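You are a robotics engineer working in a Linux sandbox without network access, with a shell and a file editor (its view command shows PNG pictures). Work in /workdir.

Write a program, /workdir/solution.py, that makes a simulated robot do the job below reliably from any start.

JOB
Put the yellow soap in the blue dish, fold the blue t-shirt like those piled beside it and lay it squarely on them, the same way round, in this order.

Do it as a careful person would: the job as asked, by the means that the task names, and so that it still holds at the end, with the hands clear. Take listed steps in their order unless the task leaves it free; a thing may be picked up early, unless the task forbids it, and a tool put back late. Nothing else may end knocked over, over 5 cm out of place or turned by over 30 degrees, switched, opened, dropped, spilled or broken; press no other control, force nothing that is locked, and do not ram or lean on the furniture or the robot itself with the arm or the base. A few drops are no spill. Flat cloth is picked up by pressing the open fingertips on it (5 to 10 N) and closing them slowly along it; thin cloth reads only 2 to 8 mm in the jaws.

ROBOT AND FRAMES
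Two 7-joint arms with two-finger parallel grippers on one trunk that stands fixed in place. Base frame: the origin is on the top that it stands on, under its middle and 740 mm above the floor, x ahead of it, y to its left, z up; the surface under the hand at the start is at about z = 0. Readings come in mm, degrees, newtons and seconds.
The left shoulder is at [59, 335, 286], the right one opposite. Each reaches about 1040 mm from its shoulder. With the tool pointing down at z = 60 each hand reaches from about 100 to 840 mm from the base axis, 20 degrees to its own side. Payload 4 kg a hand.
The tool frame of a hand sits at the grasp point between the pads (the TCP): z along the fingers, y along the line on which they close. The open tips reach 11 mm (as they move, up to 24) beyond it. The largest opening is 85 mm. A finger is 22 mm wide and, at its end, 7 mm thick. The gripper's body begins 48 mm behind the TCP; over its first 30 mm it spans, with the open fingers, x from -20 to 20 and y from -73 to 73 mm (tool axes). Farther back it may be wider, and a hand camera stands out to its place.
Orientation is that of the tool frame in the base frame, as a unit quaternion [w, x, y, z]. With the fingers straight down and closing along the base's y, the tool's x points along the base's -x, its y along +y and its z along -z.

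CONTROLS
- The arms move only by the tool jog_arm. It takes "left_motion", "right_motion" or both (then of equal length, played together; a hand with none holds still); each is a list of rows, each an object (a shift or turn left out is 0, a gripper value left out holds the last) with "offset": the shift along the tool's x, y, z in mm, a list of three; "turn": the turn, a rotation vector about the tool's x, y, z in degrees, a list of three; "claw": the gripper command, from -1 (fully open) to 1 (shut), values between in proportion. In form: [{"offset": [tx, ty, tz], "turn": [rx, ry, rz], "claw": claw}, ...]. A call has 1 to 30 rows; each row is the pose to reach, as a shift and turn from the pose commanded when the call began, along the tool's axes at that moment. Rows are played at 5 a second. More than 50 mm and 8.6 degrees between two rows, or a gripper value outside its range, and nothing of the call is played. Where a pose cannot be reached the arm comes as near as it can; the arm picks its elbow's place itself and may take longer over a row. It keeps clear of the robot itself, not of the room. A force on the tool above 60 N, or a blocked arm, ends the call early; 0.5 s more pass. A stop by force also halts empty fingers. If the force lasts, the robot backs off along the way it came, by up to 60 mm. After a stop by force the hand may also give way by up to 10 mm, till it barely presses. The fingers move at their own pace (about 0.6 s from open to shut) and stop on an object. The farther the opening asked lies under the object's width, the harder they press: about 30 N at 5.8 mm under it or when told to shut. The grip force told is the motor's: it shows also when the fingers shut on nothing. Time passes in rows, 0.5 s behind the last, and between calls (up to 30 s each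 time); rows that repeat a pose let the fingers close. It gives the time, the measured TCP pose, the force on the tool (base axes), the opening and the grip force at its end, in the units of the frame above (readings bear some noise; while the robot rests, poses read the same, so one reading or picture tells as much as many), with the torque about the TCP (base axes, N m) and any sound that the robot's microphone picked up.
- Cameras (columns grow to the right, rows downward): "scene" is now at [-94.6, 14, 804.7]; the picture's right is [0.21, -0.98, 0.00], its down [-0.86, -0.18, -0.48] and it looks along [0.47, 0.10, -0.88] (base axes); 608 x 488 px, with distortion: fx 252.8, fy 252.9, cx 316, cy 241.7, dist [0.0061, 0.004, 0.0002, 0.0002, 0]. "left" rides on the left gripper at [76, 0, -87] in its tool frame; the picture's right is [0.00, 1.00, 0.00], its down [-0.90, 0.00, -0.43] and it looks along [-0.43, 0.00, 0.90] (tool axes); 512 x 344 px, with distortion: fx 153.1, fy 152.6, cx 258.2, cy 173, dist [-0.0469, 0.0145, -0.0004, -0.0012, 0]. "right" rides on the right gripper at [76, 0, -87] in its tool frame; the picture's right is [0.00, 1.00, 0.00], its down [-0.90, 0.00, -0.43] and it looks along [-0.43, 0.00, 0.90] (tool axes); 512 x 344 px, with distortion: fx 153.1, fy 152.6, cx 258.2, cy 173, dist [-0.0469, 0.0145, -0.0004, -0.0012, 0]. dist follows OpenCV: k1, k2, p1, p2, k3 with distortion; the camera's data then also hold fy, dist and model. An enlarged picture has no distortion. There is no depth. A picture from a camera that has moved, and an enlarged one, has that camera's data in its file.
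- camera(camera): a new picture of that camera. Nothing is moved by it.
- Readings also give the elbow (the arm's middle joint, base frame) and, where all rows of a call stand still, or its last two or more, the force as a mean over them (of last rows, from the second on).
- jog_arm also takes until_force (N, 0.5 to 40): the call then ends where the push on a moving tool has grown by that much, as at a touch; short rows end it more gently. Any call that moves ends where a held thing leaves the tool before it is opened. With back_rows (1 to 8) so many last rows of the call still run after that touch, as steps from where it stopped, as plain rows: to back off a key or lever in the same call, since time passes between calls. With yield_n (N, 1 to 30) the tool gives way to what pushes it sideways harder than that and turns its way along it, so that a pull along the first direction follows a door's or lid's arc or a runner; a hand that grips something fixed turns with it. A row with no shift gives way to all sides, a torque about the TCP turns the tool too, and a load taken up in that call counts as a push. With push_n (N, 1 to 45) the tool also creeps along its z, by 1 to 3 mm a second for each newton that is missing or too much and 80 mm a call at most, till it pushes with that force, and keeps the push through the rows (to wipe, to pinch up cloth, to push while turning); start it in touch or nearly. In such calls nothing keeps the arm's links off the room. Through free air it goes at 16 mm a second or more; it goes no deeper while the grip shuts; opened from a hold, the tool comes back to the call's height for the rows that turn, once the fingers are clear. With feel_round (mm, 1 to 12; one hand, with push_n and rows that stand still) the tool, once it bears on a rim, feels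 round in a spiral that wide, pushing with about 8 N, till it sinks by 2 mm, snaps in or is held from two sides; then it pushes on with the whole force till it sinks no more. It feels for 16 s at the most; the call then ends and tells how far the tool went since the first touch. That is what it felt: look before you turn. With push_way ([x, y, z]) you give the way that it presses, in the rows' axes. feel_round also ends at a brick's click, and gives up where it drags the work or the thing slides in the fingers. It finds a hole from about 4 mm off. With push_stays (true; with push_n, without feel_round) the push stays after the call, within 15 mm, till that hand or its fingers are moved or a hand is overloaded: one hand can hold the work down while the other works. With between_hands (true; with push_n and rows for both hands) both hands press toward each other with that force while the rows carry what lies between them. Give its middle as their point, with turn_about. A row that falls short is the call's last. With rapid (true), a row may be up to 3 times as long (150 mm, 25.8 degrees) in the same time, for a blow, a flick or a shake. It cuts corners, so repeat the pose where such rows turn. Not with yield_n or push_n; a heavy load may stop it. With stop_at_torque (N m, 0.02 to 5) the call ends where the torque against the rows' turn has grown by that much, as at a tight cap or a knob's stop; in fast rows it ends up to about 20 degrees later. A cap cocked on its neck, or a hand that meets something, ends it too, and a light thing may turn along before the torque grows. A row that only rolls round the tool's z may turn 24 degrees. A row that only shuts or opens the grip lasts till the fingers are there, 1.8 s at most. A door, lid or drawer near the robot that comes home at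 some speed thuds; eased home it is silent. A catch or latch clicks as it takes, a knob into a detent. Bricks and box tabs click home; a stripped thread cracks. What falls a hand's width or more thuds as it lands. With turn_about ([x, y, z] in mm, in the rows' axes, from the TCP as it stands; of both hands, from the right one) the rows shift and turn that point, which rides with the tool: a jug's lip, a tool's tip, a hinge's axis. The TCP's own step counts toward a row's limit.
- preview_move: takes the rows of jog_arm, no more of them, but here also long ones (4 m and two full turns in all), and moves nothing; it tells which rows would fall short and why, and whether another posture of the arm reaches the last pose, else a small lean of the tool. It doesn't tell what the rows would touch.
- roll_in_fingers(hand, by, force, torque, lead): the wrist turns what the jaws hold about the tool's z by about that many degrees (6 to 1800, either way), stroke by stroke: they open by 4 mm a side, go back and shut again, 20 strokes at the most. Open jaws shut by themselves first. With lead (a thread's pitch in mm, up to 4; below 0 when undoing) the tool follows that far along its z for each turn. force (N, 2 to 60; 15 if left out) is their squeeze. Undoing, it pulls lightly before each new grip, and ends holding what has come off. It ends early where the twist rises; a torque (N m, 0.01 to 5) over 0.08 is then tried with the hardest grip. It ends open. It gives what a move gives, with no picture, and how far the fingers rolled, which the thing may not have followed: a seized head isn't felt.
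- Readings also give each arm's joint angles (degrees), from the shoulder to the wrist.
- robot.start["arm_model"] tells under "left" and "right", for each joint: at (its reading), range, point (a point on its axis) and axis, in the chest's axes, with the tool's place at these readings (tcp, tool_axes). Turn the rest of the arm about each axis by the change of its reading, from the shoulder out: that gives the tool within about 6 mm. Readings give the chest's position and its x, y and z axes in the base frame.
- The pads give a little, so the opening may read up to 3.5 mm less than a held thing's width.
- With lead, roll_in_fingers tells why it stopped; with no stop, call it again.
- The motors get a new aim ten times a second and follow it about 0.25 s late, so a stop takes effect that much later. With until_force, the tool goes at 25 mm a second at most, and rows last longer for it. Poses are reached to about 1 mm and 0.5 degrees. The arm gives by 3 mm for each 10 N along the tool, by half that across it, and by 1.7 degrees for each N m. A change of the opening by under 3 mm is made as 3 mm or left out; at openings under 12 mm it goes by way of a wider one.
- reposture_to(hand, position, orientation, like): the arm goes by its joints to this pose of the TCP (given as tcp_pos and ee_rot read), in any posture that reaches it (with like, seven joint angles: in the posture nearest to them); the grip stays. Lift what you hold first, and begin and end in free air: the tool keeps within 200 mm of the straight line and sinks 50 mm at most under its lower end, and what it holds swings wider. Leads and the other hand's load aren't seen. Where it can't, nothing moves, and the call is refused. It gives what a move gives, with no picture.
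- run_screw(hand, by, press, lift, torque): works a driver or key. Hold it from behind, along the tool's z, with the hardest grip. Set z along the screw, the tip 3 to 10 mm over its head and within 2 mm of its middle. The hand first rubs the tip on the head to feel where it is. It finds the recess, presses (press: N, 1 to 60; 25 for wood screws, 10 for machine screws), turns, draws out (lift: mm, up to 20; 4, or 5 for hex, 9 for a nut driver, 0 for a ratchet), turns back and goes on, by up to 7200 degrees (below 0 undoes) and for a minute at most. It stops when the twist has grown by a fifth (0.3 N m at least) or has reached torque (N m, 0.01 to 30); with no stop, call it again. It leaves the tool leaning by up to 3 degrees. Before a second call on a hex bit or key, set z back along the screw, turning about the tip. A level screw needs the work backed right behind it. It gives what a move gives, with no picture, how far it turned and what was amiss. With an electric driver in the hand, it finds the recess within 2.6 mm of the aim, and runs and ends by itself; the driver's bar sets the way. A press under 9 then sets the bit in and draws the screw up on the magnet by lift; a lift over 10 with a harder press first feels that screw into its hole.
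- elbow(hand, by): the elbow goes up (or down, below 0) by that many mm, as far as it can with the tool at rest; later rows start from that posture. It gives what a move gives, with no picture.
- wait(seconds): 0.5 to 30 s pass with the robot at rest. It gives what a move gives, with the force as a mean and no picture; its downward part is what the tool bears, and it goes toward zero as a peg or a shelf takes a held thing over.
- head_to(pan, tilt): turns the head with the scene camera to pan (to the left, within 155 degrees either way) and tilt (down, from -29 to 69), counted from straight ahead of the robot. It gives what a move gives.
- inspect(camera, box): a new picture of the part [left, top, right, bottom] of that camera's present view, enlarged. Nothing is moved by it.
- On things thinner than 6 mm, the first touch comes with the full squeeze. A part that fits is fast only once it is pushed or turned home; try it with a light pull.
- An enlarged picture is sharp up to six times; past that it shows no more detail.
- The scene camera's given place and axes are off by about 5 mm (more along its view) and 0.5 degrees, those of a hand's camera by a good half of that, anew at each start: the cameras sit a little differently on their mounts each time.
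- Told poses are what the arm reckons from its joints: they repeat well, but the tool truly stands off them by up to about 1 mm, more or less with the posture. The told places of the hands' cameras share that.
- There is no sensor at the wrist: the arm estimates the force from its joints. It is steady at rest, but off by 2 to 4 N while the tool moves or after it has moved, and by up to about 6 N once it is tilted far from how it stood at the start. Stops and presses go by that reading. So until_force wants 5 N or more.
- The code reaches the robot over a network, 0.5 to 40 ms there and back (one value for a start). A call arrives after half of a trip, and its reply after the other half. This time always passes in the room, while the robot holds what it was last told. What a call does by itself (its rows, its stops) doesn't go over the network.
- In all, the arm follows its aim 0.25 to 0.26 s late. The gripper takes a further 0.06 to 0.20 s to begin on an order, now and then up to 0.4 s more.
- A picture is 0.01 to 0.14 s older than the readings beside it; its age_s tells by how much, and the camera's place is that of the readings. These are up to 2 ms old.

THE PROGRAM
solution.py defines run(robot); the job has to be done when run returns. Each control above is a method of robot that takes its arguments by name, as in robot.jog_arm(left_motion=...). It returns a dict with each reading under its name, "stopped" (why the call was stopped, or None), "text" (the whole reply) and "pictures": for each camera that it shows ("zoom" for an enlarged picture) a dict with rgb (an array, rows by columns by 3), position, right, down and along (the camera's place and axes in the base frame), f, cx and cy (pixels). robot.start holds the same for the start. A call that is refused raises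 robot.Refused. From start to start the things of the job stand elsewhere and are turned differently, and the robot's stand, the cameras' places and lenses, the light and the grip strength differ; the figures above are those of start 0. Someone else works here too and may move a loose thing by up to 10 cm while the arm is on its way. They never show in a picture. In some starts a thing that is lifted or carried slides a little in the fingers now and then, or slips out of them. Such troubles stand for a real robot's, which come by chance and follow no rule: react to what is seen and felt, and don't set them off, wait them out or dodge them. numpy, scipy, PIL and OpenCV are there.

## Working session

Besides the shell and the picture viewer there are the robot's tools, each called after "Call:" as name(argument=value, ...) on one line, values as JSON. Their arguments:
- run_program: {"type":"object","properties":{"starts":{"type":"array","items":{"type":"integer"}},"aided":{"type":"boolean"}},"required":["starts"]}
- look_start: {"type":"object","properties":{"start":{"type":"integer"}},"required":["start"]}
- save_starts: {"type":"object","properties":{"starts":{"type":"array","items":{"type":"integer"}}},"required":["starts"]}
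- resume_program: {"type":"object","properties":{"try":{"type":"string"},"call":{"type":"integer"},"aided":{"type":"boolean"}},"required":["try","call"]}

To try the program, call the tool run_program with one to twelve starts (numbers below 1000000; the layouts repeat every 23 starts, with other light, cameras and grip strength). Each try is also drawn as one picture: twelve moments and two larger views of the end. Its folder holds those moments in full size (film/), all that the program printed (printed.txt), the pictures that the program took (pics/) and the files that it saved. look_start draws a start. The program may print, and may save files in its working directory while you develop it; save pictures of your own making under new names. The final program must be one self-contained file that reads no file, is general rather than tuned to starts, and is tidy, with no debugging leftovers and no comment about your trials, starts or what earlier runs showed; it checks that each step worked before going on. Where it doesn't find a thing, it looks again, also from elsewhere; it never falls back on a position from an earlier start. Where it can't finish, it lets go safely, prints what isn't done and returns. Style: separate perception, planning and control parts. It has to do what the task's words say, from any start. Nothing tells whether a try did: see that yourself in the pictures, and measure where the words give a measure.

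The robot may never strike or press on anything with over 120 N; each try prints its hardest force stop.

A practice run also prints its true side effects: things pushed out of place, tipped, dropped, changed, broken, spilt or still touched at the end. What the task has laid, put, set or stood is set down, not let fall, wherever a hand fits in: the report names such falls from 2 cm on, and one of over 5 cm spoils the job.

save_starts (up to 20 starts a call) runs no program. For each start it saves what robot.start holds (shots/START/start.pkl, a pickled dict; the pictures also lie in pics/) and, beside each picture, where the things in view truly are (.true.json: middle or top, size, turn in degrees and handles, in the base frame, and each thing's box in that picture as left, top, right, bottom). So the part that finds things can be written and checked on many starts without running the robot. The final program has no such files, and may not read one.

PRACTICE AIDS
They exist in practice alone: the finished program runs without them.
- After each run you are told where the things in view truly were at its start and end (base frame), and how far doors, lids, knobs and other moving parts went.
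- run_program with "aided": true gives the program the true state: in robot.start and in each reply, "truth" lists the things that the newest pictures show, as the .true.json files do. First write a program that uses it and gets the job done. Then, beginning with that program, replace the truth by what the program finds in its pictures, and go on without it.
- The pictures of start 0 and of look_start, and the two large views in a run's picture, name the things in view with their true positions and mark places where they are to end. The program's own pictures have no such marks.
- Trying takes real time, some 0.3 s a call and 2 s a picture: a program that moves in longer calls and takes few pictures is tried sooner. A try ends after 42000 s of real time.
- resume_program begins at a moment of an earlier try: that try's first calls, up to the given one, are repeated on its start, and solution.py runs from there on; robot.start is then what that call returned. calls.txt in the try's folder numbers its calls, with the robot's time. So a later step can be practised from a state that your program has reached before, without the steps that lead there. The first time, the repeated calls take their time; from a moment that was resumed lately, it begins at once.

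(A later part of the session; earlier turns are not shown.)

```bash
cd /workdir; cat src/c_arms.py src/d_plans.py
```

```text
# ======================================================================== planning: the arms

UPPER_ARM, FOREARM, HAND_LENGTH = 420.8, 314.3, 309.6
CAMERA_OFFSET = np.array([76.0, 0.0, -87.0])
GRIPPER_BALLS = np.array([[0, 25, -65], [0, -25, -65], [76, 0, -95], [55, 0, -155], [0, 0, 0]])
BALL_RADII = np.array([50.0] * 5 + [46] * 8 + [42] * 7 + [44] * 5 + [40, 40, 32, 36, 22])
COLUMN, LINKS, WRIST_ON, CAMERA_BALLS = slice(0, 5), slice(5, 25), slice(20, None), slice(27, 29)
MAST, MAST_RADIUS = np.array([-30.0, 0.0]), 40.0
SWIVELS = (-30, -10, 10, 30, 50)
TRAVEL_HEIGHT = 120.0


def axis_turn(axis, angle):
    x, y, z = axis
    cross = np.array([[0, -z, y], [z, 0, -x], [-y, x, 0]])
    return np.eye(3) + math.sin(angle) * cross + (1 - math.cos(angle)) * cross @ cross


def euler_zyz(matrix, sign):
    return (math.atan2(sign * matrix[1, 2], sign * matrix[0, 2]), sign * math.acos(np.clip(matrix[2, 2], -1, 1)),
            math.atan2(sign * matrix[2, 1], -sign * matrix[2, 0]))


class Arm:
    """One arm's kinematics, and its shape as a string of balls."""

    def __init__(self, start, hand):
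        model = start['arm_model'][hand]
        axes, chest = np.array(start['chest axes'], float).T, np.array(start['chest position'], float)
        self.at, self.range = np.array(model['at']), np.array(model['range'])
        self.points = np.array(model['point']) @ axes.T + chest
        self.axes = np.array([unit(axes @ axis) for axis in model['axis']])
        self.tcp, self.tool = axes @ model['tcp'] + chest, axes @ np.array(model['tool_axes']).T
        self.shoulder = flat(self.points[0]) + UP * self.points[1][2]

    def forward(self, joints):
        """The TCP, the tool's axes, and a point and the axis of each joint."""
        rotation, shift, points, axes = np.eye(3), np.zeros(3), [], []
        for point, axis, angle in zip(self.points, self.axes, np.radians(joints - self.at)):
            points.append(rotation @ point + shift)
            axes.append(rotation @ axis)
            step = axis_turn(axis, angle)
            shift, rotation = shift + rotation @ (point - step @ point), rotation @ step
        return rotation @ self.tcp + shift, rotation @ self.tool, np.array(points), np.array(axes)

    def solve(self, joints, pose):
        """The joint angles for the pose that are nearest to the given ones, and whether they reach it."""
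        joints, goal = np.array(joints, float), pose.rotation.as_matrix()
        for _ in range(12):
            tcp, tool, points, axes = self.forward(joints)
            error = np.r_[(pose.position - tcp) / 300, Rotation.from_matrix(goal @ tool.T).as_rotvec()]
            if np.abs(error).max() < 1e-3:
                return joints, True
            jacobian = np.vstack([np.cross(axes, tcp - points).T / 300, axes.T])
            step = jacobian.T @ np.linalg.solve(jacobian @ jacobian.T + 1e-4 * np.eye(6), error)
            joints += np.degrees(step * min(1, 0.3 / np.abs(step).max()))
        return joints, False

    def posture(self, pose, swivel):
        """Joint angles for the pose, the elbow swung outward from straight up by `swivel`."""
        sense, tool = -self.axes[0][2], pose.rotation.as_matrix()
        to_wrist = pose.position - tool[:, 2] * HAND_LENGTH - self.shoulder
        line, span = unit(to_wrist), np.clip(np.linalg.norm(to_wrist), 200, UPPER_ARM + FOREARM - 1)
        bend = turn(line, -sense * swivel).apply(unit(UP - line * line[2]))
        ahead = (UPPER_ARM ** 2 - FOREARM ** 2 + span ** 2) / (2 * span)
        upper = (line * ahead + bend * math.sqrt(UPPER_ARM ** 2 - ahead ** 2)) / UPPER_ARM
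        fore = (line * span - upper * UPPER_ARM) / FOREARM
        hinge = unit(np.cross(upper, fore))
        q1, q2, q3 = euler_zyz(np.c_[np.cross(hinge, upper), hinge, upper], 1 if upper[:2] @ line[:2] > -0.25 else -1)
        wrist = np.c_[np.cross(hinge, fore), hinge, fore].T @ tool @ np.diag([-1.0, -1, 1])
        q5, q6, q7 = euler_zyz(wrist, 1 if abs(euler_zyz(wrist, 1)[0]) <= 1.7 else -1)
        q4 = math.acos(np.clip(upper @ fore, -1, 1))
        return self.solve(np.degrees([-sense * q1, q2, sense * q3, q4, sense * q5, q6, sense * q7]), pose)[0]

    def balls(self, joints):
        tcp, tool, points, _ = self.forward(joints)
        shoulder, elbow, wrist = points[1], points[3], points[5]
        return np.vstack([np.linspace(flat(shoulder), shoulder, 5), np.linspace(shoulder, elbow, 9)[1:],
                          np.linspace(elbow, wrist, 9)[1:-1], np.linspace(wrist, tcp - 110 * tool[:, 2], 5),
                          tcp + GRIPPER_BALLS @ tool.T])

    def sweep(self, joints, path):
        """Follow the path from these joint angles as the arm's controller would."""
        track, room = [], math.inf
        for pose in path:
            joints, reached = self.solve(joints, pose)
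            track.append(joints)
            to_limit = np.minimum(joints - self.range[:, 0], self.range[:, 1] - joints) * [2, 3, 2, 8, 2, 3, 2]
            room = min(room, to_limit.min() if reached else -100)
            if room < -40:
                return Sweep(path, track, None, room)
        balls = np.array([self.balls(joints) for joints in track])
        to_mast = np.linalg.norm(balls[..., :2] - MAST, axis=-1) - BALL_RADII - MAST_RADIUS
        to_table = balls[..., 2] - BALL_RADII
        room = min(room, to_mast.min(), to_table[:, LINKS].min(), to_table[:, CAMERA_BALLS].min(),
                   gap(balls, balls, COLUMN, WRIST_ON))
        return Sweep(path, track, balls, room)

    def polar(self, pose):
        """A pose as radius, azimuth and height about the shoulder, the tool's spin, and its lean (a vector)."""
        offset = pose.position - flat(self.shoulder)
        local = turn(UP, -azimuth(offset)) * pose.rotation
        fingers = local.apply(UP)
        lean = np.cross(-UP, fingers)
        lean *= math.degrees(math.acos(np.clip(-fingers[2], -1, 1))) / max(np.linalg.norm(lean), 1e-9)
        spin = azimuth((turn(lean, -1) * local).apply([1, 0, 0]))
        return np.r_[np.linalg.norm(offset[:2]), azimuth(offset), offset[2], spin, lean]

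    def swing(self, start, goal):
        """A way through the air, round the shoulder, that keeps the last joint within its range."""
        first, last = self.polar(start), self.polar(goal)
        count = 2 + int(np.abs((last - first) / [38, 4.5, 38, 7, 7, 7, 7]).max())
        return [Pose(flat(self.shoulder) + radius * heading(angle) + max(height, TRAVEL_HEIGHT) * UP,
                     turn(UP, angle) * turn(lean, 1) * turn(UP, spin) * turn([1, 0, 0], 180), goal.opening)
                for radius, angle, height, spin, *lean in np.linspace(first, last, count)] + [goal]


@dataclass
class Sweep:
    """A path, the joint angles and balls along it, and the least room left on the way."""
    path: list
    joints: list
    balls: np.ndarray
    room: float


def gap(first, second, first_part=slice(None), second_part=slice(None)):
    """The least room between two strings of balls, moment by moment."""
    distance = np.linalg.norm(first[..., first_part, None, :] - second[..., None, second_part, :], axis=-1)
    return (distance - BALL_RADII[first_part, None] - BALL_RADII[second_part]).min()


def choose_postures(arms, joints, paths, may_flip=True):
    """For paths that are played together, the finger order and elbow of each arm that leave the most room."""
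    options = []
    for hand, path in paths.items():
        arm = arms[hand]
        ways = [path, [pose.flipped() for pose in path]] if may_flip else [path]
        sweeps = [(arm.sweep(arm.posture(way[0], swivel), way), swivel)
                  for way in ways if abs(arm.polar(way[0])[3]) < 150 for swivel in SWIVELS]
        options.append([(sweep, 0.1 * abs(swivel - 10) + 0.03 * np.abs(sweep.joints[0] - joints[hand]).max())
                        for sweep, swivel in sweeps if sweep.balls is not None])
    best, best_score, best_room = None, -math.inf, -math.inf
    for choice in itertools.product(*options):
        sweeps = [sweep for sweep, _ in choice]
        room = min([sweep.room for sweep in sweeps]
                   + [gap(a.balls, b.balls) for a, b in itertools.combinations(sweeps, 2)])
        score = min(room, 60) - sum(cost for _, cost in choice)
        if score > best_score:
            best, best_score, best_room = dict(zip(paths, sweeps)), score, room
    return best, best_room


def choose_order(arms, joints, poses, sweeps):
    """The order in which the arms best go to the starts of their sweeps, and the room that it leaves."""
    swings = {hand: arms[hand].sweep(joints[hand], arms[hand].swing(poses[hand], sweeps[hand].path[0]))
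              for hand in HANDS}
    if any(swing.balls is None for swing in swings.values()):
        return HANDS, -math.inf
    rooms = {(first, second): min(gap(swings[first].balls, swings[second].balls[0]),
                                  gap(sweeps[first].balls[0], swings[second].balls[0]),
                                  gap(sweeps[first].balls[0], swings[second].balls))
             for first, second in itertools.permutations(HANDS)}
    return max(rooms.items(), key=lambda item: item[1])


def camera_pose(arm, spot, height, facing=None):
    """The pose that has the hand's camera at this height, with the spot in the middle of its free view."""
    ahead = heading(azimuth(spot - arm.shoulder) if facing is None else facing)
    position = flat(spot) + (0.08 * height - CAMERA_OFFSET[0]) * ahead + (height + CAMERA_OFFSET[2]) * UP
    return Pose(position, turn(UP, azimuth(ahead)) * turn([1, 0, 0], 180), FULL_OPENING)


def rest_pose(arm):
    return camera_pose(arm, flat(arm.shoulder) + [380, 0.35 * arm.shoulder[1], 0], 320)


# ======================================================================== planning: the moves

@dataclass(frozen=True)
class Pinch:
    """How an edge of cloth is taken and put down."""
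    opening: float      # of the fingers as they come down astride the edge
    inset: float        # of the inner finger from the edge
    thickness: float    # of the cloth under the inner finger
    landing: float      # height of the fingertips over the support when they let go
    wipe: float         # how far they go on as they open, to lay the edge flat


SIDE_PINCH = Pinch(opening=40, inset=28, thickness=3, landing=12, wipe=45)
HEM_PINCH = Pinch(opening=52, inset=38, thickness=7, landing=24, wipe=45)
PACKET_PINCH = Pinch(opening=54, inset=38, thickness=10, landing=18, wipe=40)
HOVER = 100.0
CREASE_ALLOWANCE = 6.0
HEM_SHORT, HEM_MARGIN, HEM_DRAG = 30.0, 30.0, 40.0
PACKET_MARGIN, PACKET_STUB, PACKET_LEAN, PACKET_PITCH, PACKET_DRAG = 36.0, 30.0, 28.0, 30.0, 12.0


@dataclass
class ClothPath:
    """One hand's poses for each stage of a move of cloth."""
    reach: list
    pinch: list
    carry: list
    release: list

    def outline(self):
        return self.reach + self.carry + self.release

    def flipped(self):
        return ClothPath(*([pose.flipped() for pose in stage] for stage in vars(self).values()))


def edge_grip(edge, outward, pinch, fingers=-UP):
    """Come down astride the edge, and close slowly toward the inner finger."""
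    lower_corner = 11 * np.linalg.norm(fingers[:2])
    middle = flat(edge) + outward * (pinch.opening / 2 - pinch.inset) + (pinch.thickness + 2 + lower_corner) * UP
    touch = fingertip_pose(middle, outward, pinch.opening, fingers)
    openings = [pinch.opening, *np.linspace(pinch.opening, 13, round((pinch.opening - 9) / 4)), 0, 0, 0]
    shifts = np.linspace(0, pinch.opening / 2 - 2, len(openings) + 1)[1:]
    return ([touch.shifted(HOVER * UP), touch.shifted(20 * UP), touch],
            [touch.shifted(-outward * shift, opening) for shift, opening in zip(shifts, openings)])


def release_steps(pinch):
    """Way ahead, rise and opening: the trailing finger lays the edge flat, backs off it and leaves."""
    return ((8, 0, 20), (16, 0, 40), (pinch.wipe, 0, 40), (pinch.wipe - 10, 20, 40), (pinch.wipe - 10, 85, 40))


def plan_flap(edge, outward, crease, toward_flap, pinch, drag=np.zeros(3)):
    """Take the edge, pull the cloth by `drag`, and lay the edge down at its mirror image across the crease."""
    reach, closing = edge_grip(edge, outward, pinch)
    held = flat(edge) - outward * pinch.inset + drag
    radius = (held - drag - crease) @ toward_flap
    swing = 2 * wrap(azimuth(toward_flap) - azimuth(outward))
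    carry = [fingertip_pose(held + shift + (pinch.thickness + 7) * UP, outward, 0) for shift in (-drag, 0)]
    for share in np.linspace(0, 1, 7)[1:]:
        cos, sin = math.cos(share * math.pi), math.sin(share * math.pi)
        slack = radius / (abs(cos) ** 1.3 + abs(sin) ** 1.3) ** (1 / 1.3)
        tip = held + toward_flap * (slack * cos - radius) + (pinch.landing + 0.9 * slack * sin) * UP
        carry.append(fingertip_pose(tip, turn(UP, swing * share).apply(outward), 0))
    release = [carry[-1].shifted(rise * UP - ahead * toward_flap, opening) for ahead, rise, opening in release_steps(pinch)]
    return ClothPath(reach, closing, carry, release)


def plan_side_fold(wing, side, flap_width, drag):
    """The hand on that side takes the hem's corner, and the other one reaches across for the sleeve."""
    near = 'left' if wing.outward[1] > 0 else 'right'
    to_hem = side * np.cross(wing.outward, UP)
    crease = wing.hem_corner - wing.outward * flap_width
    edges = {near: (wing.hem_corner - 20 * to_hem, wing.outward),
             OTHER[near]: (wing.cuff_corner + 30 * wing.along_cuff, side * np.cross(UP, wing.along_cuff))}
    return {hand: plan_flap(*edge, crease, wing.outward, SIDE_PINCH, drag) for hand, edge in edges.items()}


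def plan_hem_fold(strip, outline):
    """Both hands take the hem and lay it just short of the collar's tips."""
    collar = strip.local(outline)[:, 0].min()
    paths = {}
    for hand in HANDS:
        v = SIDE[hand] * (strip.width / 2 - HEM_MARGIN)
        hem = end_of(outline, strip, v)
        paths[hand] = plan_flap(strip.point(hem, v), strip.along, strip.point((hem + collar + HEM_SHORT) / 2, v),
                                strip.along, HEM_PINCH, HEM_DRAG * strip.along)
    return paths


def plan_turn(packet, goal, angle):
    """Open fingers come down on the packet's middle, and slide it to the goal as they turn."""
    touch = fingertip_pose(packet.point(0, 0, packet.top), packet.across, FULL_OPENING)
    slide = [Pose(touch.position + flat(goal - packet.origin) * share, turn(UP, angle * share) * touch.rotation)
             for share in np.linspace(0, 1, 7)[1:]]
    return ClothPath([touch.shifted(HOVER * UP), touch.shifted(20 * UP), touch], [], slide, [slide[-1].shifted(HOVER * UP)])


def finger_way(frame, lean, pitch):
    """Fingers leaned from straight down toward the frame's left, and pitched toward its back."""
    lean, pitch = np.radians(lean), np.radians(pitch)
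    return (np.multiply.outer(np.sin(lean), frame.across) - np.multiply.outer(np.cos(lean) * np.sin(pitch), frame.along)
            - np.multiply.outer(np.cos(lean) * np.cos(pitch), UP))


def reaching_pose(arms, hand, tip, frame, lean, pitch):
    """The hold on an edge across the frame that is nearest to this lean and pitch and within the arm's reach."""
    leans, pitches = (grid.ravel() for grid in np.meshgrid(np.arange(-74, 76, 2.0), np.arange(-50, 82, 2.0)))
    ways = finger_way(frame, leans, pitches)
    wrists = tip - (HAND_LENGTH + 24) * ways
    shoulder, other_column = arms[hand].shoulder, arms[OTHER[hand]].shoulder[:2]
    span = np.linalg.norm(wrists - shoulder, axis=1)
    links = np.concatenate([np.linspace(tip - 90 * ways, wrists, 6), np.linspace(wrists, shoulder, 12)])
    to_column = np.linalg.norm(links[..., :2] - other_column, axis=-1).min(axis=0)
    lack = np.maximum([span - (UPPER_ARM + FOREARM - 25), 290 - span, 135 - to_column, tip[2] + 90 - wrists[:, 2]], 0)
    best = np.argmin(200 * lack.sum(axis=0) + (leans - lean) ** 2 + 0.4 * (pitches - pitch) ** 2)
    return fingertip_pose(tip, -turn(frame.across, pitches[best]).apply(frame.along), 0, ways[best])


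def plan_lay(arms, hand, packet, outline, pile):
    """Lift the packet by the folded edge at its back, and lay it on the pile from the collar on.

    That turns it over. The hand that is farther from the pile leans, to reach past the other arm.
    """
    pinch, pile_side = PACKET_PINCH, np.sign(pile.origin[1])
    lean = 0.0 if SIDE[hand] == pile_side else pile_side * PACKET_LEAN
    v = SIDE[hand] * (packet.width / 2 - PACKET_MARGIN)
    edge = end_of(outline, packet, v, -1)
    hang = packet.length - PACKET_STUB
    high, low = pile.top + hang + 35, pile.top + pinch.landing + 11 * math.sin(math.radians(abs(lean)))
    first, last = -packet.length / 2 - PACKET_DRAG, packet.length / 2 - PACKET_STUB
    past_column = Frame(flat(arms['left'].shoulder) * [1, pile_side, 0] + [250, 0, 0],
                        packet.yaw + wrap(pile.yaw - packet.yaw) / 2)

    def held(frame, u, z, pitch=0.0):
        return reaching_pose(arms, hand, frame.point(u, v, z), frame, lean, pitch)

    reach, closing = edge_grip(packet.point(edge, v), -packet.along, pinch, finger_way(packet, lean, 0))
    carry = [held(packet, edge + pinch.inset + hang * ahead, z)
             for ahead, z in ((0, 30), (0.15, 30 + 0.45 * hang), (0.3, 30 + 0.85 * hang), (0.3, high))]
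    carry += [held(past_column, 0, high), held(pile, 30, high), *[held(pile, first, high)] * 3]
    carry += [held(pile, first + (last - first) * share,
                   pile.top + (low - pile.top) * share + (hang - 5) * (1 - share ** 1.2), PACKET_PITCH * share)
              for share in np.linspace(0, 1, 7)]
    release = [replace(held(pile, last + ahead, low + rise, PACKET_PITCH), opening=opening)
               for ahead, rise, opening in release_steps(pinch)]
    return ClothPath(reach, closing, carry, release)


SOAP_GRIP_HEIGHT, SOAP_CLEARANCE = 13.0, 9.0


def soap_hold(box, lift, width):
    """The hold on a bar of this width that lies as the box does, raised by `lift`."""
    return replace(fingertip_pose(box.point(0, 0, SOAP_GRIP_HEIGHT + lift), -box.across, width), opening=0)


def soap_carry_height(soap, dish, pile):
    """As low as the things on the way allow."""
    passes_pile = pile.outside(np.linspace(soap.origin, dish.origin, 20)).min() < soap.length / 2 + 15
    return (pile.top if passes_pile else dish.top + 6) + SOAP_CLEARANCE - 2 * passes_pile
```

```bash
cd /workdir; cat src/e_control.py src/f_job.py; cat dev/log.py dev/o_soap.py
```

```text
# ======================================================================== control

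MAX_ROWS = 30
SAFE_ROOM = 20.0
TURN_PRESS = 6.0


class Rig:
    """The robot's controls, in terms of poses in the base frame."""

    def __init__(self, robot):
        self.robot, self.readings = robot, robot.start
        self.arms = {hand: Arm(robot.start, hand) for hand in HANDS}

    def pose(self, hand):
        w, x, y, z = self.readings[hand + '_ee_rot']
        return Pose(np.array(self.readings[hand + '_tcp_pos'], float), Rotation.from_quat([x, y, z, w]))

    def poses(self):
        return {hand: self.pose(hand) for hand in HANDS}

    def joints(self):
        return {hand: np.array(self.readings[hand + '_joint angles'], float) for hand in HANDS}

    def opening(self, hand):
        return self.readings[hand + '_grip_width']

    def view(self, hand, height):
        """What this hand's camera sees now, as a top view of the plane at this height."""
        balls = [ball for other, joints in self.joints().items()
                 for ball in list(zip(self.arms[other].balls(joints), BALL_RADII))[:20 if other == hand else None]]
        return TopView(self.robot.camera(camera=hand)['pictures'][hand], balls, height)

    def row(self, hand, goal):
        start = self.pose(hand)
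        back = start.rotation.inv()
        row = {'offset': back.apply(goal.position - start.position).tolist(),
               'turn': (back * goal.rotation).as_rotvec(degrees=True).tolist()}
        if goal.opening is not None:
            row['claw'] = float(np.clip(1 - 2 * goal.opening / FULL_OPENING, -1, 1))
        return row

    def move(self, paths, step=45.0, **options):
        """Take the hands along their paths together. Gives why they were stopped, or None."""
        rows = in_steps(self.poses(), paths, step)
        while count := len(next(iter(rows.values()))):
            count = math.ceil(count / math.ceil(count / MAX_ROWS))
            motions = {hand + '_motion': [self.row(hand, pose) for pose in rows[hand][:count]] for hand in rows}
            self.readings = self.robot.jog_arm(**motions, **options)
            if self.readings['stopped']:
                return self.readings['stopped']
            miss = max(np.linalg.norm(self.pose(hand).position - rows[hand][count - 1].position) for hand in rows)
            if miss > 20 and 'push_n' not in options:
                return 'a pose was out of reach'
            rows = in_steps(self.poses(), {hand: rows[hand][count:] for hand in rows}, 49.0, 8.5)
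        return None

    def must_move(self, paths, step=45.0):
        if stopped := self.move(paths, step):
            raise Failure(stopped)

    def lift_clear(self):
        """Raise the hands that are low, straight up."""
        low = {hand: [pose.shifted((TRAVEL_HEIGHT - pose.position[2]) * UP)]
               for hand, pose in self.poses().items() if pose.position[2] < TRAVEL_HEIGHT - 15}
        if low:
            self.move(low)

    def travel(self, hand, goal, joints):
        """Take one hand through the air to the goal, and its arm into this posture."""
        now = self.pose(hand)
        if np.linalg.norm(now.position - goal.position) > 3 or (now.rotation.inv() * goal.rotation).magnitude() > 0.03:
            self.move({hand: self.arms[hand].swing(now, goal) + [goal]}, 49.0)
        if np.abs(self.joints()[hand] - joints).max() > 14:
            x, y, z, w = goal.rotation.as_quat().tolist()
            try:
                self.readings = self.robot.reposture_to(hand=hand, position=goal.position.tolist(),
                                                        orientation=[w, x, y, z], like=joints.tolist())
            except self.robot.Refused:
                pass
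        return np.linalg.norm(self.pose(hand).position - goal.position) < 8

    def approach(self, paths, may_flip=True):
        """Bring the hands to the starts of their paths, a hand without one to rest. Tells which are flipped."""
        count = len(next(iter(paths.values()), [None]))
        paths = {hand: paths.get(hand) or [rest_pose(self.arms[hand])] * count for hand in HANDS}
        self.lift_clear()
        sweeps, room = choose_postures(self.arms, self.joints(), paths, may_flip)
        if room < -10:
            raise Failure('the arms cannot reach there')
        for attempt in range(3):
            order, way = choose_order(self.arms, self.joints(), self.poses(), sweeps)
            if attempt or way < min(SAFE_ROOM, room - 5):
                self.withdraw()
                order, way = choose_order(self.arms, self.joints(), self.poses(), sweeps)
            if all(self.travel(hand, sweeps[hand].path[0], sweeps[hand].joints[0]) for hand in order):
                return {hand: sweeps[hand].path is not paths[hand] for hand in HANDS}
        raise Failure('the arms found no way there')

    def withdraw(self):
        """Take both hands to their places of rest."""
        self.lift_clear()
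        paths = {hand: [rest_pose(self.arms[hand])] for hand in HANDS}
        sweeps, _ = choose_postures(self.arms, self.joints(), paths, may_flip=False)
        for hand in choose_order(self.arms, self.joints(), self.poses(), sweeps)[0]:
            self.travel(hand, paths[hand][0], sweeps[hand].joints[0])

    def look(self, hand, spot, distance, height, facing=None):
        """A top view of the plane at this height, from this far above the spot."""
        self.approach({hand: [camera_pose(self.arms[hand], spot, height + distance, facing)]}, may_flip=False)
        return self.view(hand, height)

    def feel_down(self, hand, depth, step=4.0):
        """Lower the hand by this much at most. Tells whether it met something."""
        return self.move({hand: [self.pose(hand).shifted(-depth * UP)]}, step, until_force=6) is not None

    def reach_cloth(self, paths):
        """Bring the fingertips down on the cloth. Gives the paths in the finger order that the arms took."""
        flipped = self.approach({hand: path.outline() for hand, path in paths.items()})
        paths = {hand: path.flipped() if flipped[hand] else path for hand, path in paths.items()}
        self.must_move(stage(paths, 'reach'), 30.0)
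        return paths

    def holds_cloth(self, hand):
        return 1.0 < self.opening(hand) < 25.0

    def let_go(self, hands=HANDS, opening=60.0):
        """Open the fingers where they are, and go up."""
        self.move({hand: [self.pose(hand).shifted(0, max(opening, self.opening(hand)))] * 2 for hand in hands})
        self.lift_clear()

    def move_cloth(self, paths):
        """Pinch, carry and release. Tells whether every hand got hold of the cloth."""
        paths = self.reach_cloth(paths)
        self.move(stage(paths, 'pinch'), push_n=7)
        if not all(self.holds_cloth(hand) for hand in paths):
            self.let_go(paths)
            return False
        self.carry(stage(paths, 'carry'))
        self.move(stage(paths, 'release'), 25.0)
        return True

    def carry(self, paths):
        """Follow the paths for as long as a hand holds the cloth."""
        while stopped := self.move(paths, 35.0):
            holding = [hand for hand in paths if self.holds_cloth(hand)]
            if len(holding) in (0, len(paths)):
                raise Failure(stopped)
            done = min(range(len(paths[holding[0]])),
                       key=lambda k: np.linalg.norm(paths[holding[0]][k].position - self.pose(holding[0]).position))
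            paths = {hand: path[done:] for hand, path in paths.items()}

    def slide_cloth(self, paths):
        """Press the open fingertips on the cloth, and take it along over the table."""
        paths = self.reach_cloth(paths)
        self.move({hand: [path.reach[-1]] * 5 + path.carry for hand, path in paths.items()}, push_n=TURN_PRESS)
        self.lift_clear()


def stage(paths, name):
    return {hand: getattr(path, name) for hand, path in paths.items()}


# ======================================================================== the job

LOOKOUTS = ((340, 470), (320, 0), (340, -470), (180, 640), (430, 230), (430, -230), (180, -640))
LOOKOUT_HEIGHT = 500.0
TRIES = 4


def hand_for(spot):
    return 'left' if spot[1] > 180 else 'right'


class Job:
    def __init__(self, robot):
        self.rig = Rig(robot)
        self.survey = []
        self.pile = None
        self.shirt_yaw = self.half_width = self.hem_line = None

    # ------------------------------------------------------------ looking

    def leads(self, find, height, hint):
        """Places worth a close look: the hint, then what pictures from high up show, the earlier ones first."""
        if hint is not None:
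            yield hint
        fresh = (self.look_out(np.array([*spot, 0.0])) for spot in LOOKOUTS)
        for view in itertools.chain(list(self.survey), fresh):
            if sighting := find(view.at(height)):
                yield sighting.box.origin

    def look_out(self, spot):
        self.survey.insert(0, self.rig.look(hand_for(spot), spot, LOOKOUT_HEIGHT, 0.0))
        return self.survey[0]

    def locate(self, name, find, height, distance, hint=None, facing=None):
        """See the whole thing from right above it."""
        for spot in self.leads(find, height, hint):
            for attempt in range(3):
                try:
                    view = self.rig.look(hand_for(spot), spot, distance * (1 + 0.07 * attempt), height, facing)
                except Failure:
                    break
                if (sighting := find(view)) is None:
                    break
                if sighting.patch.whole and np.linalg.norm(sighting.box.origin - flat(spot)) < 0.25 * distance:
                    return sighting
                spot = sighting.box.origin
        raise Failure(f'the {name} was not found')

    def locate_pile(self):
        height = self.pile.top if self.pile else PILE_GUESS
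        sighting = self.locate('pile', find_pile, height - PILE_EDGE, 350, self.pile and self.pile.origin)
        self.pile = replace(sighting.box, top=height)
        return sighting

    def locate_cloth(self, height, distance, hint=None):
        return self.locate('blue t-shirt', find_cloth, height, distance, hint, 0.0)

    def measure_pile(self):
        """Find the pile, and feel how high it is."""
        sighting = self.locate_pile()
        hand, spot = hand_for(self.pile.origin), self.pile.point(0.2 * self.pile.length, 0)
        above = fingertip_pose(spot + (PILE_GUESS + 45) * UP, np.cross(spot - self.rig.arms[hand].shoulder, UP), 0)
        self.rig.approach({hand: [above.shifted(60 * UP), above]})
        self.rig.must_move({hand: [replace(self.rig.pose(hand), position=above.position)]})
        if not self.rig.feel_down(hand, PILE_GUESS + 40):
            raise Failure('the top of the pile was not felt')
        top = self.rig.pose(hand).position[2] - above.position[2] + PILE_GUESS + 45
        self.pile = replace((find_pile(sighting.view.at(top - PILE_EDGE)) or sighting).box, top=top)

    # ------------------------------------------------------------ the soap

    def put_soap_in_dish(self):
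        self.measure_pile()
        dish_spot = soap_spot = None
        for _ in range(TRIES + 2):
            dish = self.locate('dish', find_dish, DISH_TOP, 210, dish_spot)
            if soap_lies_in(dish):
                return
            soap = self.locate('soap', find_soap, SOAP_TOP, 200, soap_spot).box
            dish_spot, soap_spot = dish.box.origin, soap.origin
            hand = hand_for(soap.origin)
            outward = azimuth(dish_spot - self.rig.arms[hand].shoulder)
            dish = dish.box.facing(outward + np.clip(wrap(azimuth(dish_spot - soap_spot) - outward), -45, 45))
            if soap := self.pick_soap(hand, soap.facing(outward + wrap(dish.yaw - outward) / 2), dish):
                self.place_soap(hand, soap, dish)
        raise Failure('the soap did not come to lie in the dish')

    def pick_soap(self, hand, soap, dish):
        """Gives where the bar lay, if it is now in the fingers."""
        rig = self.rig
        rig.approach({hand: [camera_pose(rig.arms[hand], soap.origin, 210, soap.yaw)]}, may_flip=False)
        rig.must_move({hand: [camera_pose(rig.arms[hand], soap.origin, 175, soap.yaw)] * 2})
        again = find_soap(rig.view(hand, SOAP_TOP))
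        if again is None or not again.patch.whole or abs(wrap(again.box.yaw - soap.yaw, 180)) > 30:
            return None
        soap = again.box.facing(soap.yaw)
        on_dish = dish.outside(soap.origin) < 20
        opening = min(soap.width + (14 if on_dish else 24), FULL_OPENING)
        rig.must_move({hand: [replace(soap_hold(soap, lift, soap.width), opening=opening) for lift in (55, 32)]})
        if rig.feel_down(hand, 32 - 5 * on_dish) and not on_dish:
            return None
        rig.move({hand: [rig.pose(hand).shifted(0, 0)] * 2})
        if abs(rig.opening(hand) - soap.width) > 10:
            rig.let_go([hand], opening)
            return None
        return soap

    def place_soap(self, hand, soap, dish):
        rig, width = self.rig, self.rig.opening(hand)
        lift = soap_carry_height(soap, dish, self.pile)
        short_of_dish = soap_hold(dish, lift, width).shifted(-(CAMERA_OFFSET[0] + 5) * dish.along)
        stopped = rig.move({hand: [soap_hold(soap, lift, width), short_of_dish, short_of_dish]}, 30.0)
        if not stopped and not dish_is_at(rig.view(hand, DISH_TOP), dish):
            stopped = rig.move({hand: [soap_hold(soap, lift, width)]}, 30.0) or 'the dish has moved'
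        stopped = stopped or rig.move({hand: [soap_hold(dish, lift, width), soap_hold(dish, 18, width)]}, 25.0)
        if rig.opening(hand) > width - 10:
            rig.feel_down(hand, rig.pose(hand).position[2] - soap_hold(dish, -4, width).position[2], 2.5)
        rig.let_go([hand], width + 10)

    # ------------------------------------------------------------ the shirt

    def fold_sides(self):
        """Fold both sides in, to the pile's width."""
        cloth = self.locate_cloth(3, 540)
        outline, yaw = cloth.patch.outline, mirror_axis(cloth.patch)
        edges = [side_edge(outline, Frame(np.zeros(3), yaw), side) for side in (1, -1)]
        body = Frame((edges[0].origin + edges[1].origin) / 2, edges[0].yaw + wrap(edges[1].yaw - edges[0].yaw) / 2)
        half_width = body.local(edges[0].origin)[1]
        self.shirt_yaw, self.hem_line = body.yaw, body.origin[0]
        neck = body.point(body.local(outline)[:, 0].min(), 0)
        first = -1 if neck[1] > 0 else 1
        flap = half_width - self.pile.width / 2 - CREASE_ALLOWANCE
        cloth = self.fold_side(cloth, first, flap, np.array([0, -neck[1], 0.0]))
        return self.fold_side(cloth, -first, flap, np.zeros(3))

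    def fold_side(self, cloth, side, flap, drag):
        for _ in range(TRIES):
            wing = find_wing(cloth.patch.outline, self.shirt_yaw, side)
            if wing is None:
                raise Failure('a sleeve was not found')
            folded = self.rig.move_cloth(plan_side_fold(wing, side, flap, drag))
            cloth = self.locate_cloth(6, 540, cloth.box.origin + folded * (drag - 80 * wing.outward))
            if folded:
                return cloth
        raise Failure('the side of the shirt could not be gripped')

    def fold_hem(self, cloth):
        for _ in range(TRIES):
            strip = fit_box(cloth.patch, self.shirt_yaw)
            if self.rig.move_cloth(plan_hem_fold(strip, cloth.patch.outline)):
                self.shirt_yaw = strip.yaw
                return self.locate_cloth(12, 380, strip.point(HEM_DRAG - strip.length / 4, 0))
            cloth = self.locate_cloth(6, 540, cloth.box.origin)
        raise Failure('the hem could not be gripped')

    def turn_packet(self, cloth):
        """Turn the folded shirt on the table, so that its folded edge faces the robot."""
        packet = fit_box(cloth.patch, self.shirt_yaw, PACKET_TOP)
        goal = np.array([self.hem_line - packet.length / 2, 100 * np.sign(self.pile.origin[1]), 0])
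        hand = OTHER[hand_for(self.pile.origin)]
        self.rig.slide_cloth({hand: plan_turn(packet, goal, -SIDE[hand] * 180 - packet.yaw)})
        self.shirt_yaw = 0.0
        return self.locate_cloth(12, 380, goal)

    def lay_on_pile(self, cloth):
        for _ in range(TRIES):
            self.locate_pile()
            packet = fit_box(cloth.patch, self.shirt_yaw)
            paths = {hand: plan_lay(self.rig.arms, hand, packet, cloth.patch.outline, self.pile) for hand in HANDS}
            if self.rig.move_cloth(paths):
                return self.locate('blue t-shirt', find_cloth, self.pile.top + 12, 330, self.pile.origin)
            cloth = self.locate_cloth(12, 380, packet.origin)
        raise Failure('the folded shirt could not be gripped')

    def fold_and_pile(self):
        self.lay_on_pile(self.turn_packet(self.fold_hem(self.fold_sides())))


def run(robot):
    job = Job(robot)
    job.put_soap_in_dish()
    job.fold_and_pile()
    job.rig.withdraw()


# ---- practice overlay: logging
import time, pickle, builtins, traceback, os
T0 = time.time(); _LOG = open('log.txt', 'w', buffering=1); TRUTH = {}; STATE = {'n': 0}
def log(*a): builtins.print(*a, file=_LOG)
def rr(x): return np.round(np.asarray(x, float)).astype(int).tolist()
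class Spy:
    def __init__(s, r): s.r = r; s.start = r.start; s.Refused = r.Refused
    def __getattr__(s, k):
        def call(**kw):
            STATE['n'] += 1
            try: rep = getattr(s.r, k)(**kw)
            except s.r.Refused as e:
                log(STATE['n'], k, 'REFUSED', e); raise
            for t in rep.get('truth') or []: TRUTH[t['name']] = t
            if 'clock' in rep and k != 'camera':
                hs = [h for h in HANDS if h + '_motion' in kw or kw.get('hand') == h]
                log(STATE['n'], k[:3], f"t={rep['clock']} real={time.time()-T0:.0f}", *[f"{h[0].upper()}{rr(rep[h+'_tcp_pos'])} F{rr(rep[h+'_wrist_force'])} w={rep[h+'_grip_width']} g={rep[h+'_finger_force']}" for h in hs],
                    *[x for x in kw if 'motion' not in x and k == 'jog_arm'], rep['stopped'] or '', *[l for l in rep['text'].split('\n') if 'reach' in l or 'short' in l or 'would' in l or 'ound' in l])
            return rep
        return call
_locate = Job.locate
def locate(self, name, *a, **k):
    s = _locate(self, name, *a, **k); b = s.box
    t = TRUTH.get({'pile': 'folded red t-shirt', 'dish': 'blue dish', 'soap': 'yellow soap'}.get(name, name))
    log('SEEN', name, rr(b.origin[:2]), rr([b.yaw, b.length, b.width]), 'truth', t and {k: (rr(v) if not isinstance(v, str) else v) for k, v in t.items() if k != 'name' and not isinstance(v, dict)})
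    if 't-shirt' in name:
        STATE['v'] = STATE.get('v', 0) + 1
        pickle.dump({'picture': s.view.picture, 'balls': s.view.balls, 'height': s.view.height, 'truth': dict(TRUTH), 'box': (b.origin, b.yaw)}, open(f'cloth{STATE["v"]}.pkl', 'wb'))
    return s
Job.locate = locate
def run(robot):
    job = Job(Spy(robot))
    job.put_soap_in_dish()
    log(job.pile, TRUTH.get('folded red t-shirt'))
    c = job.locate_cloth(3, 540)
    job.look_out(np.array([340., 400, 0]))
```

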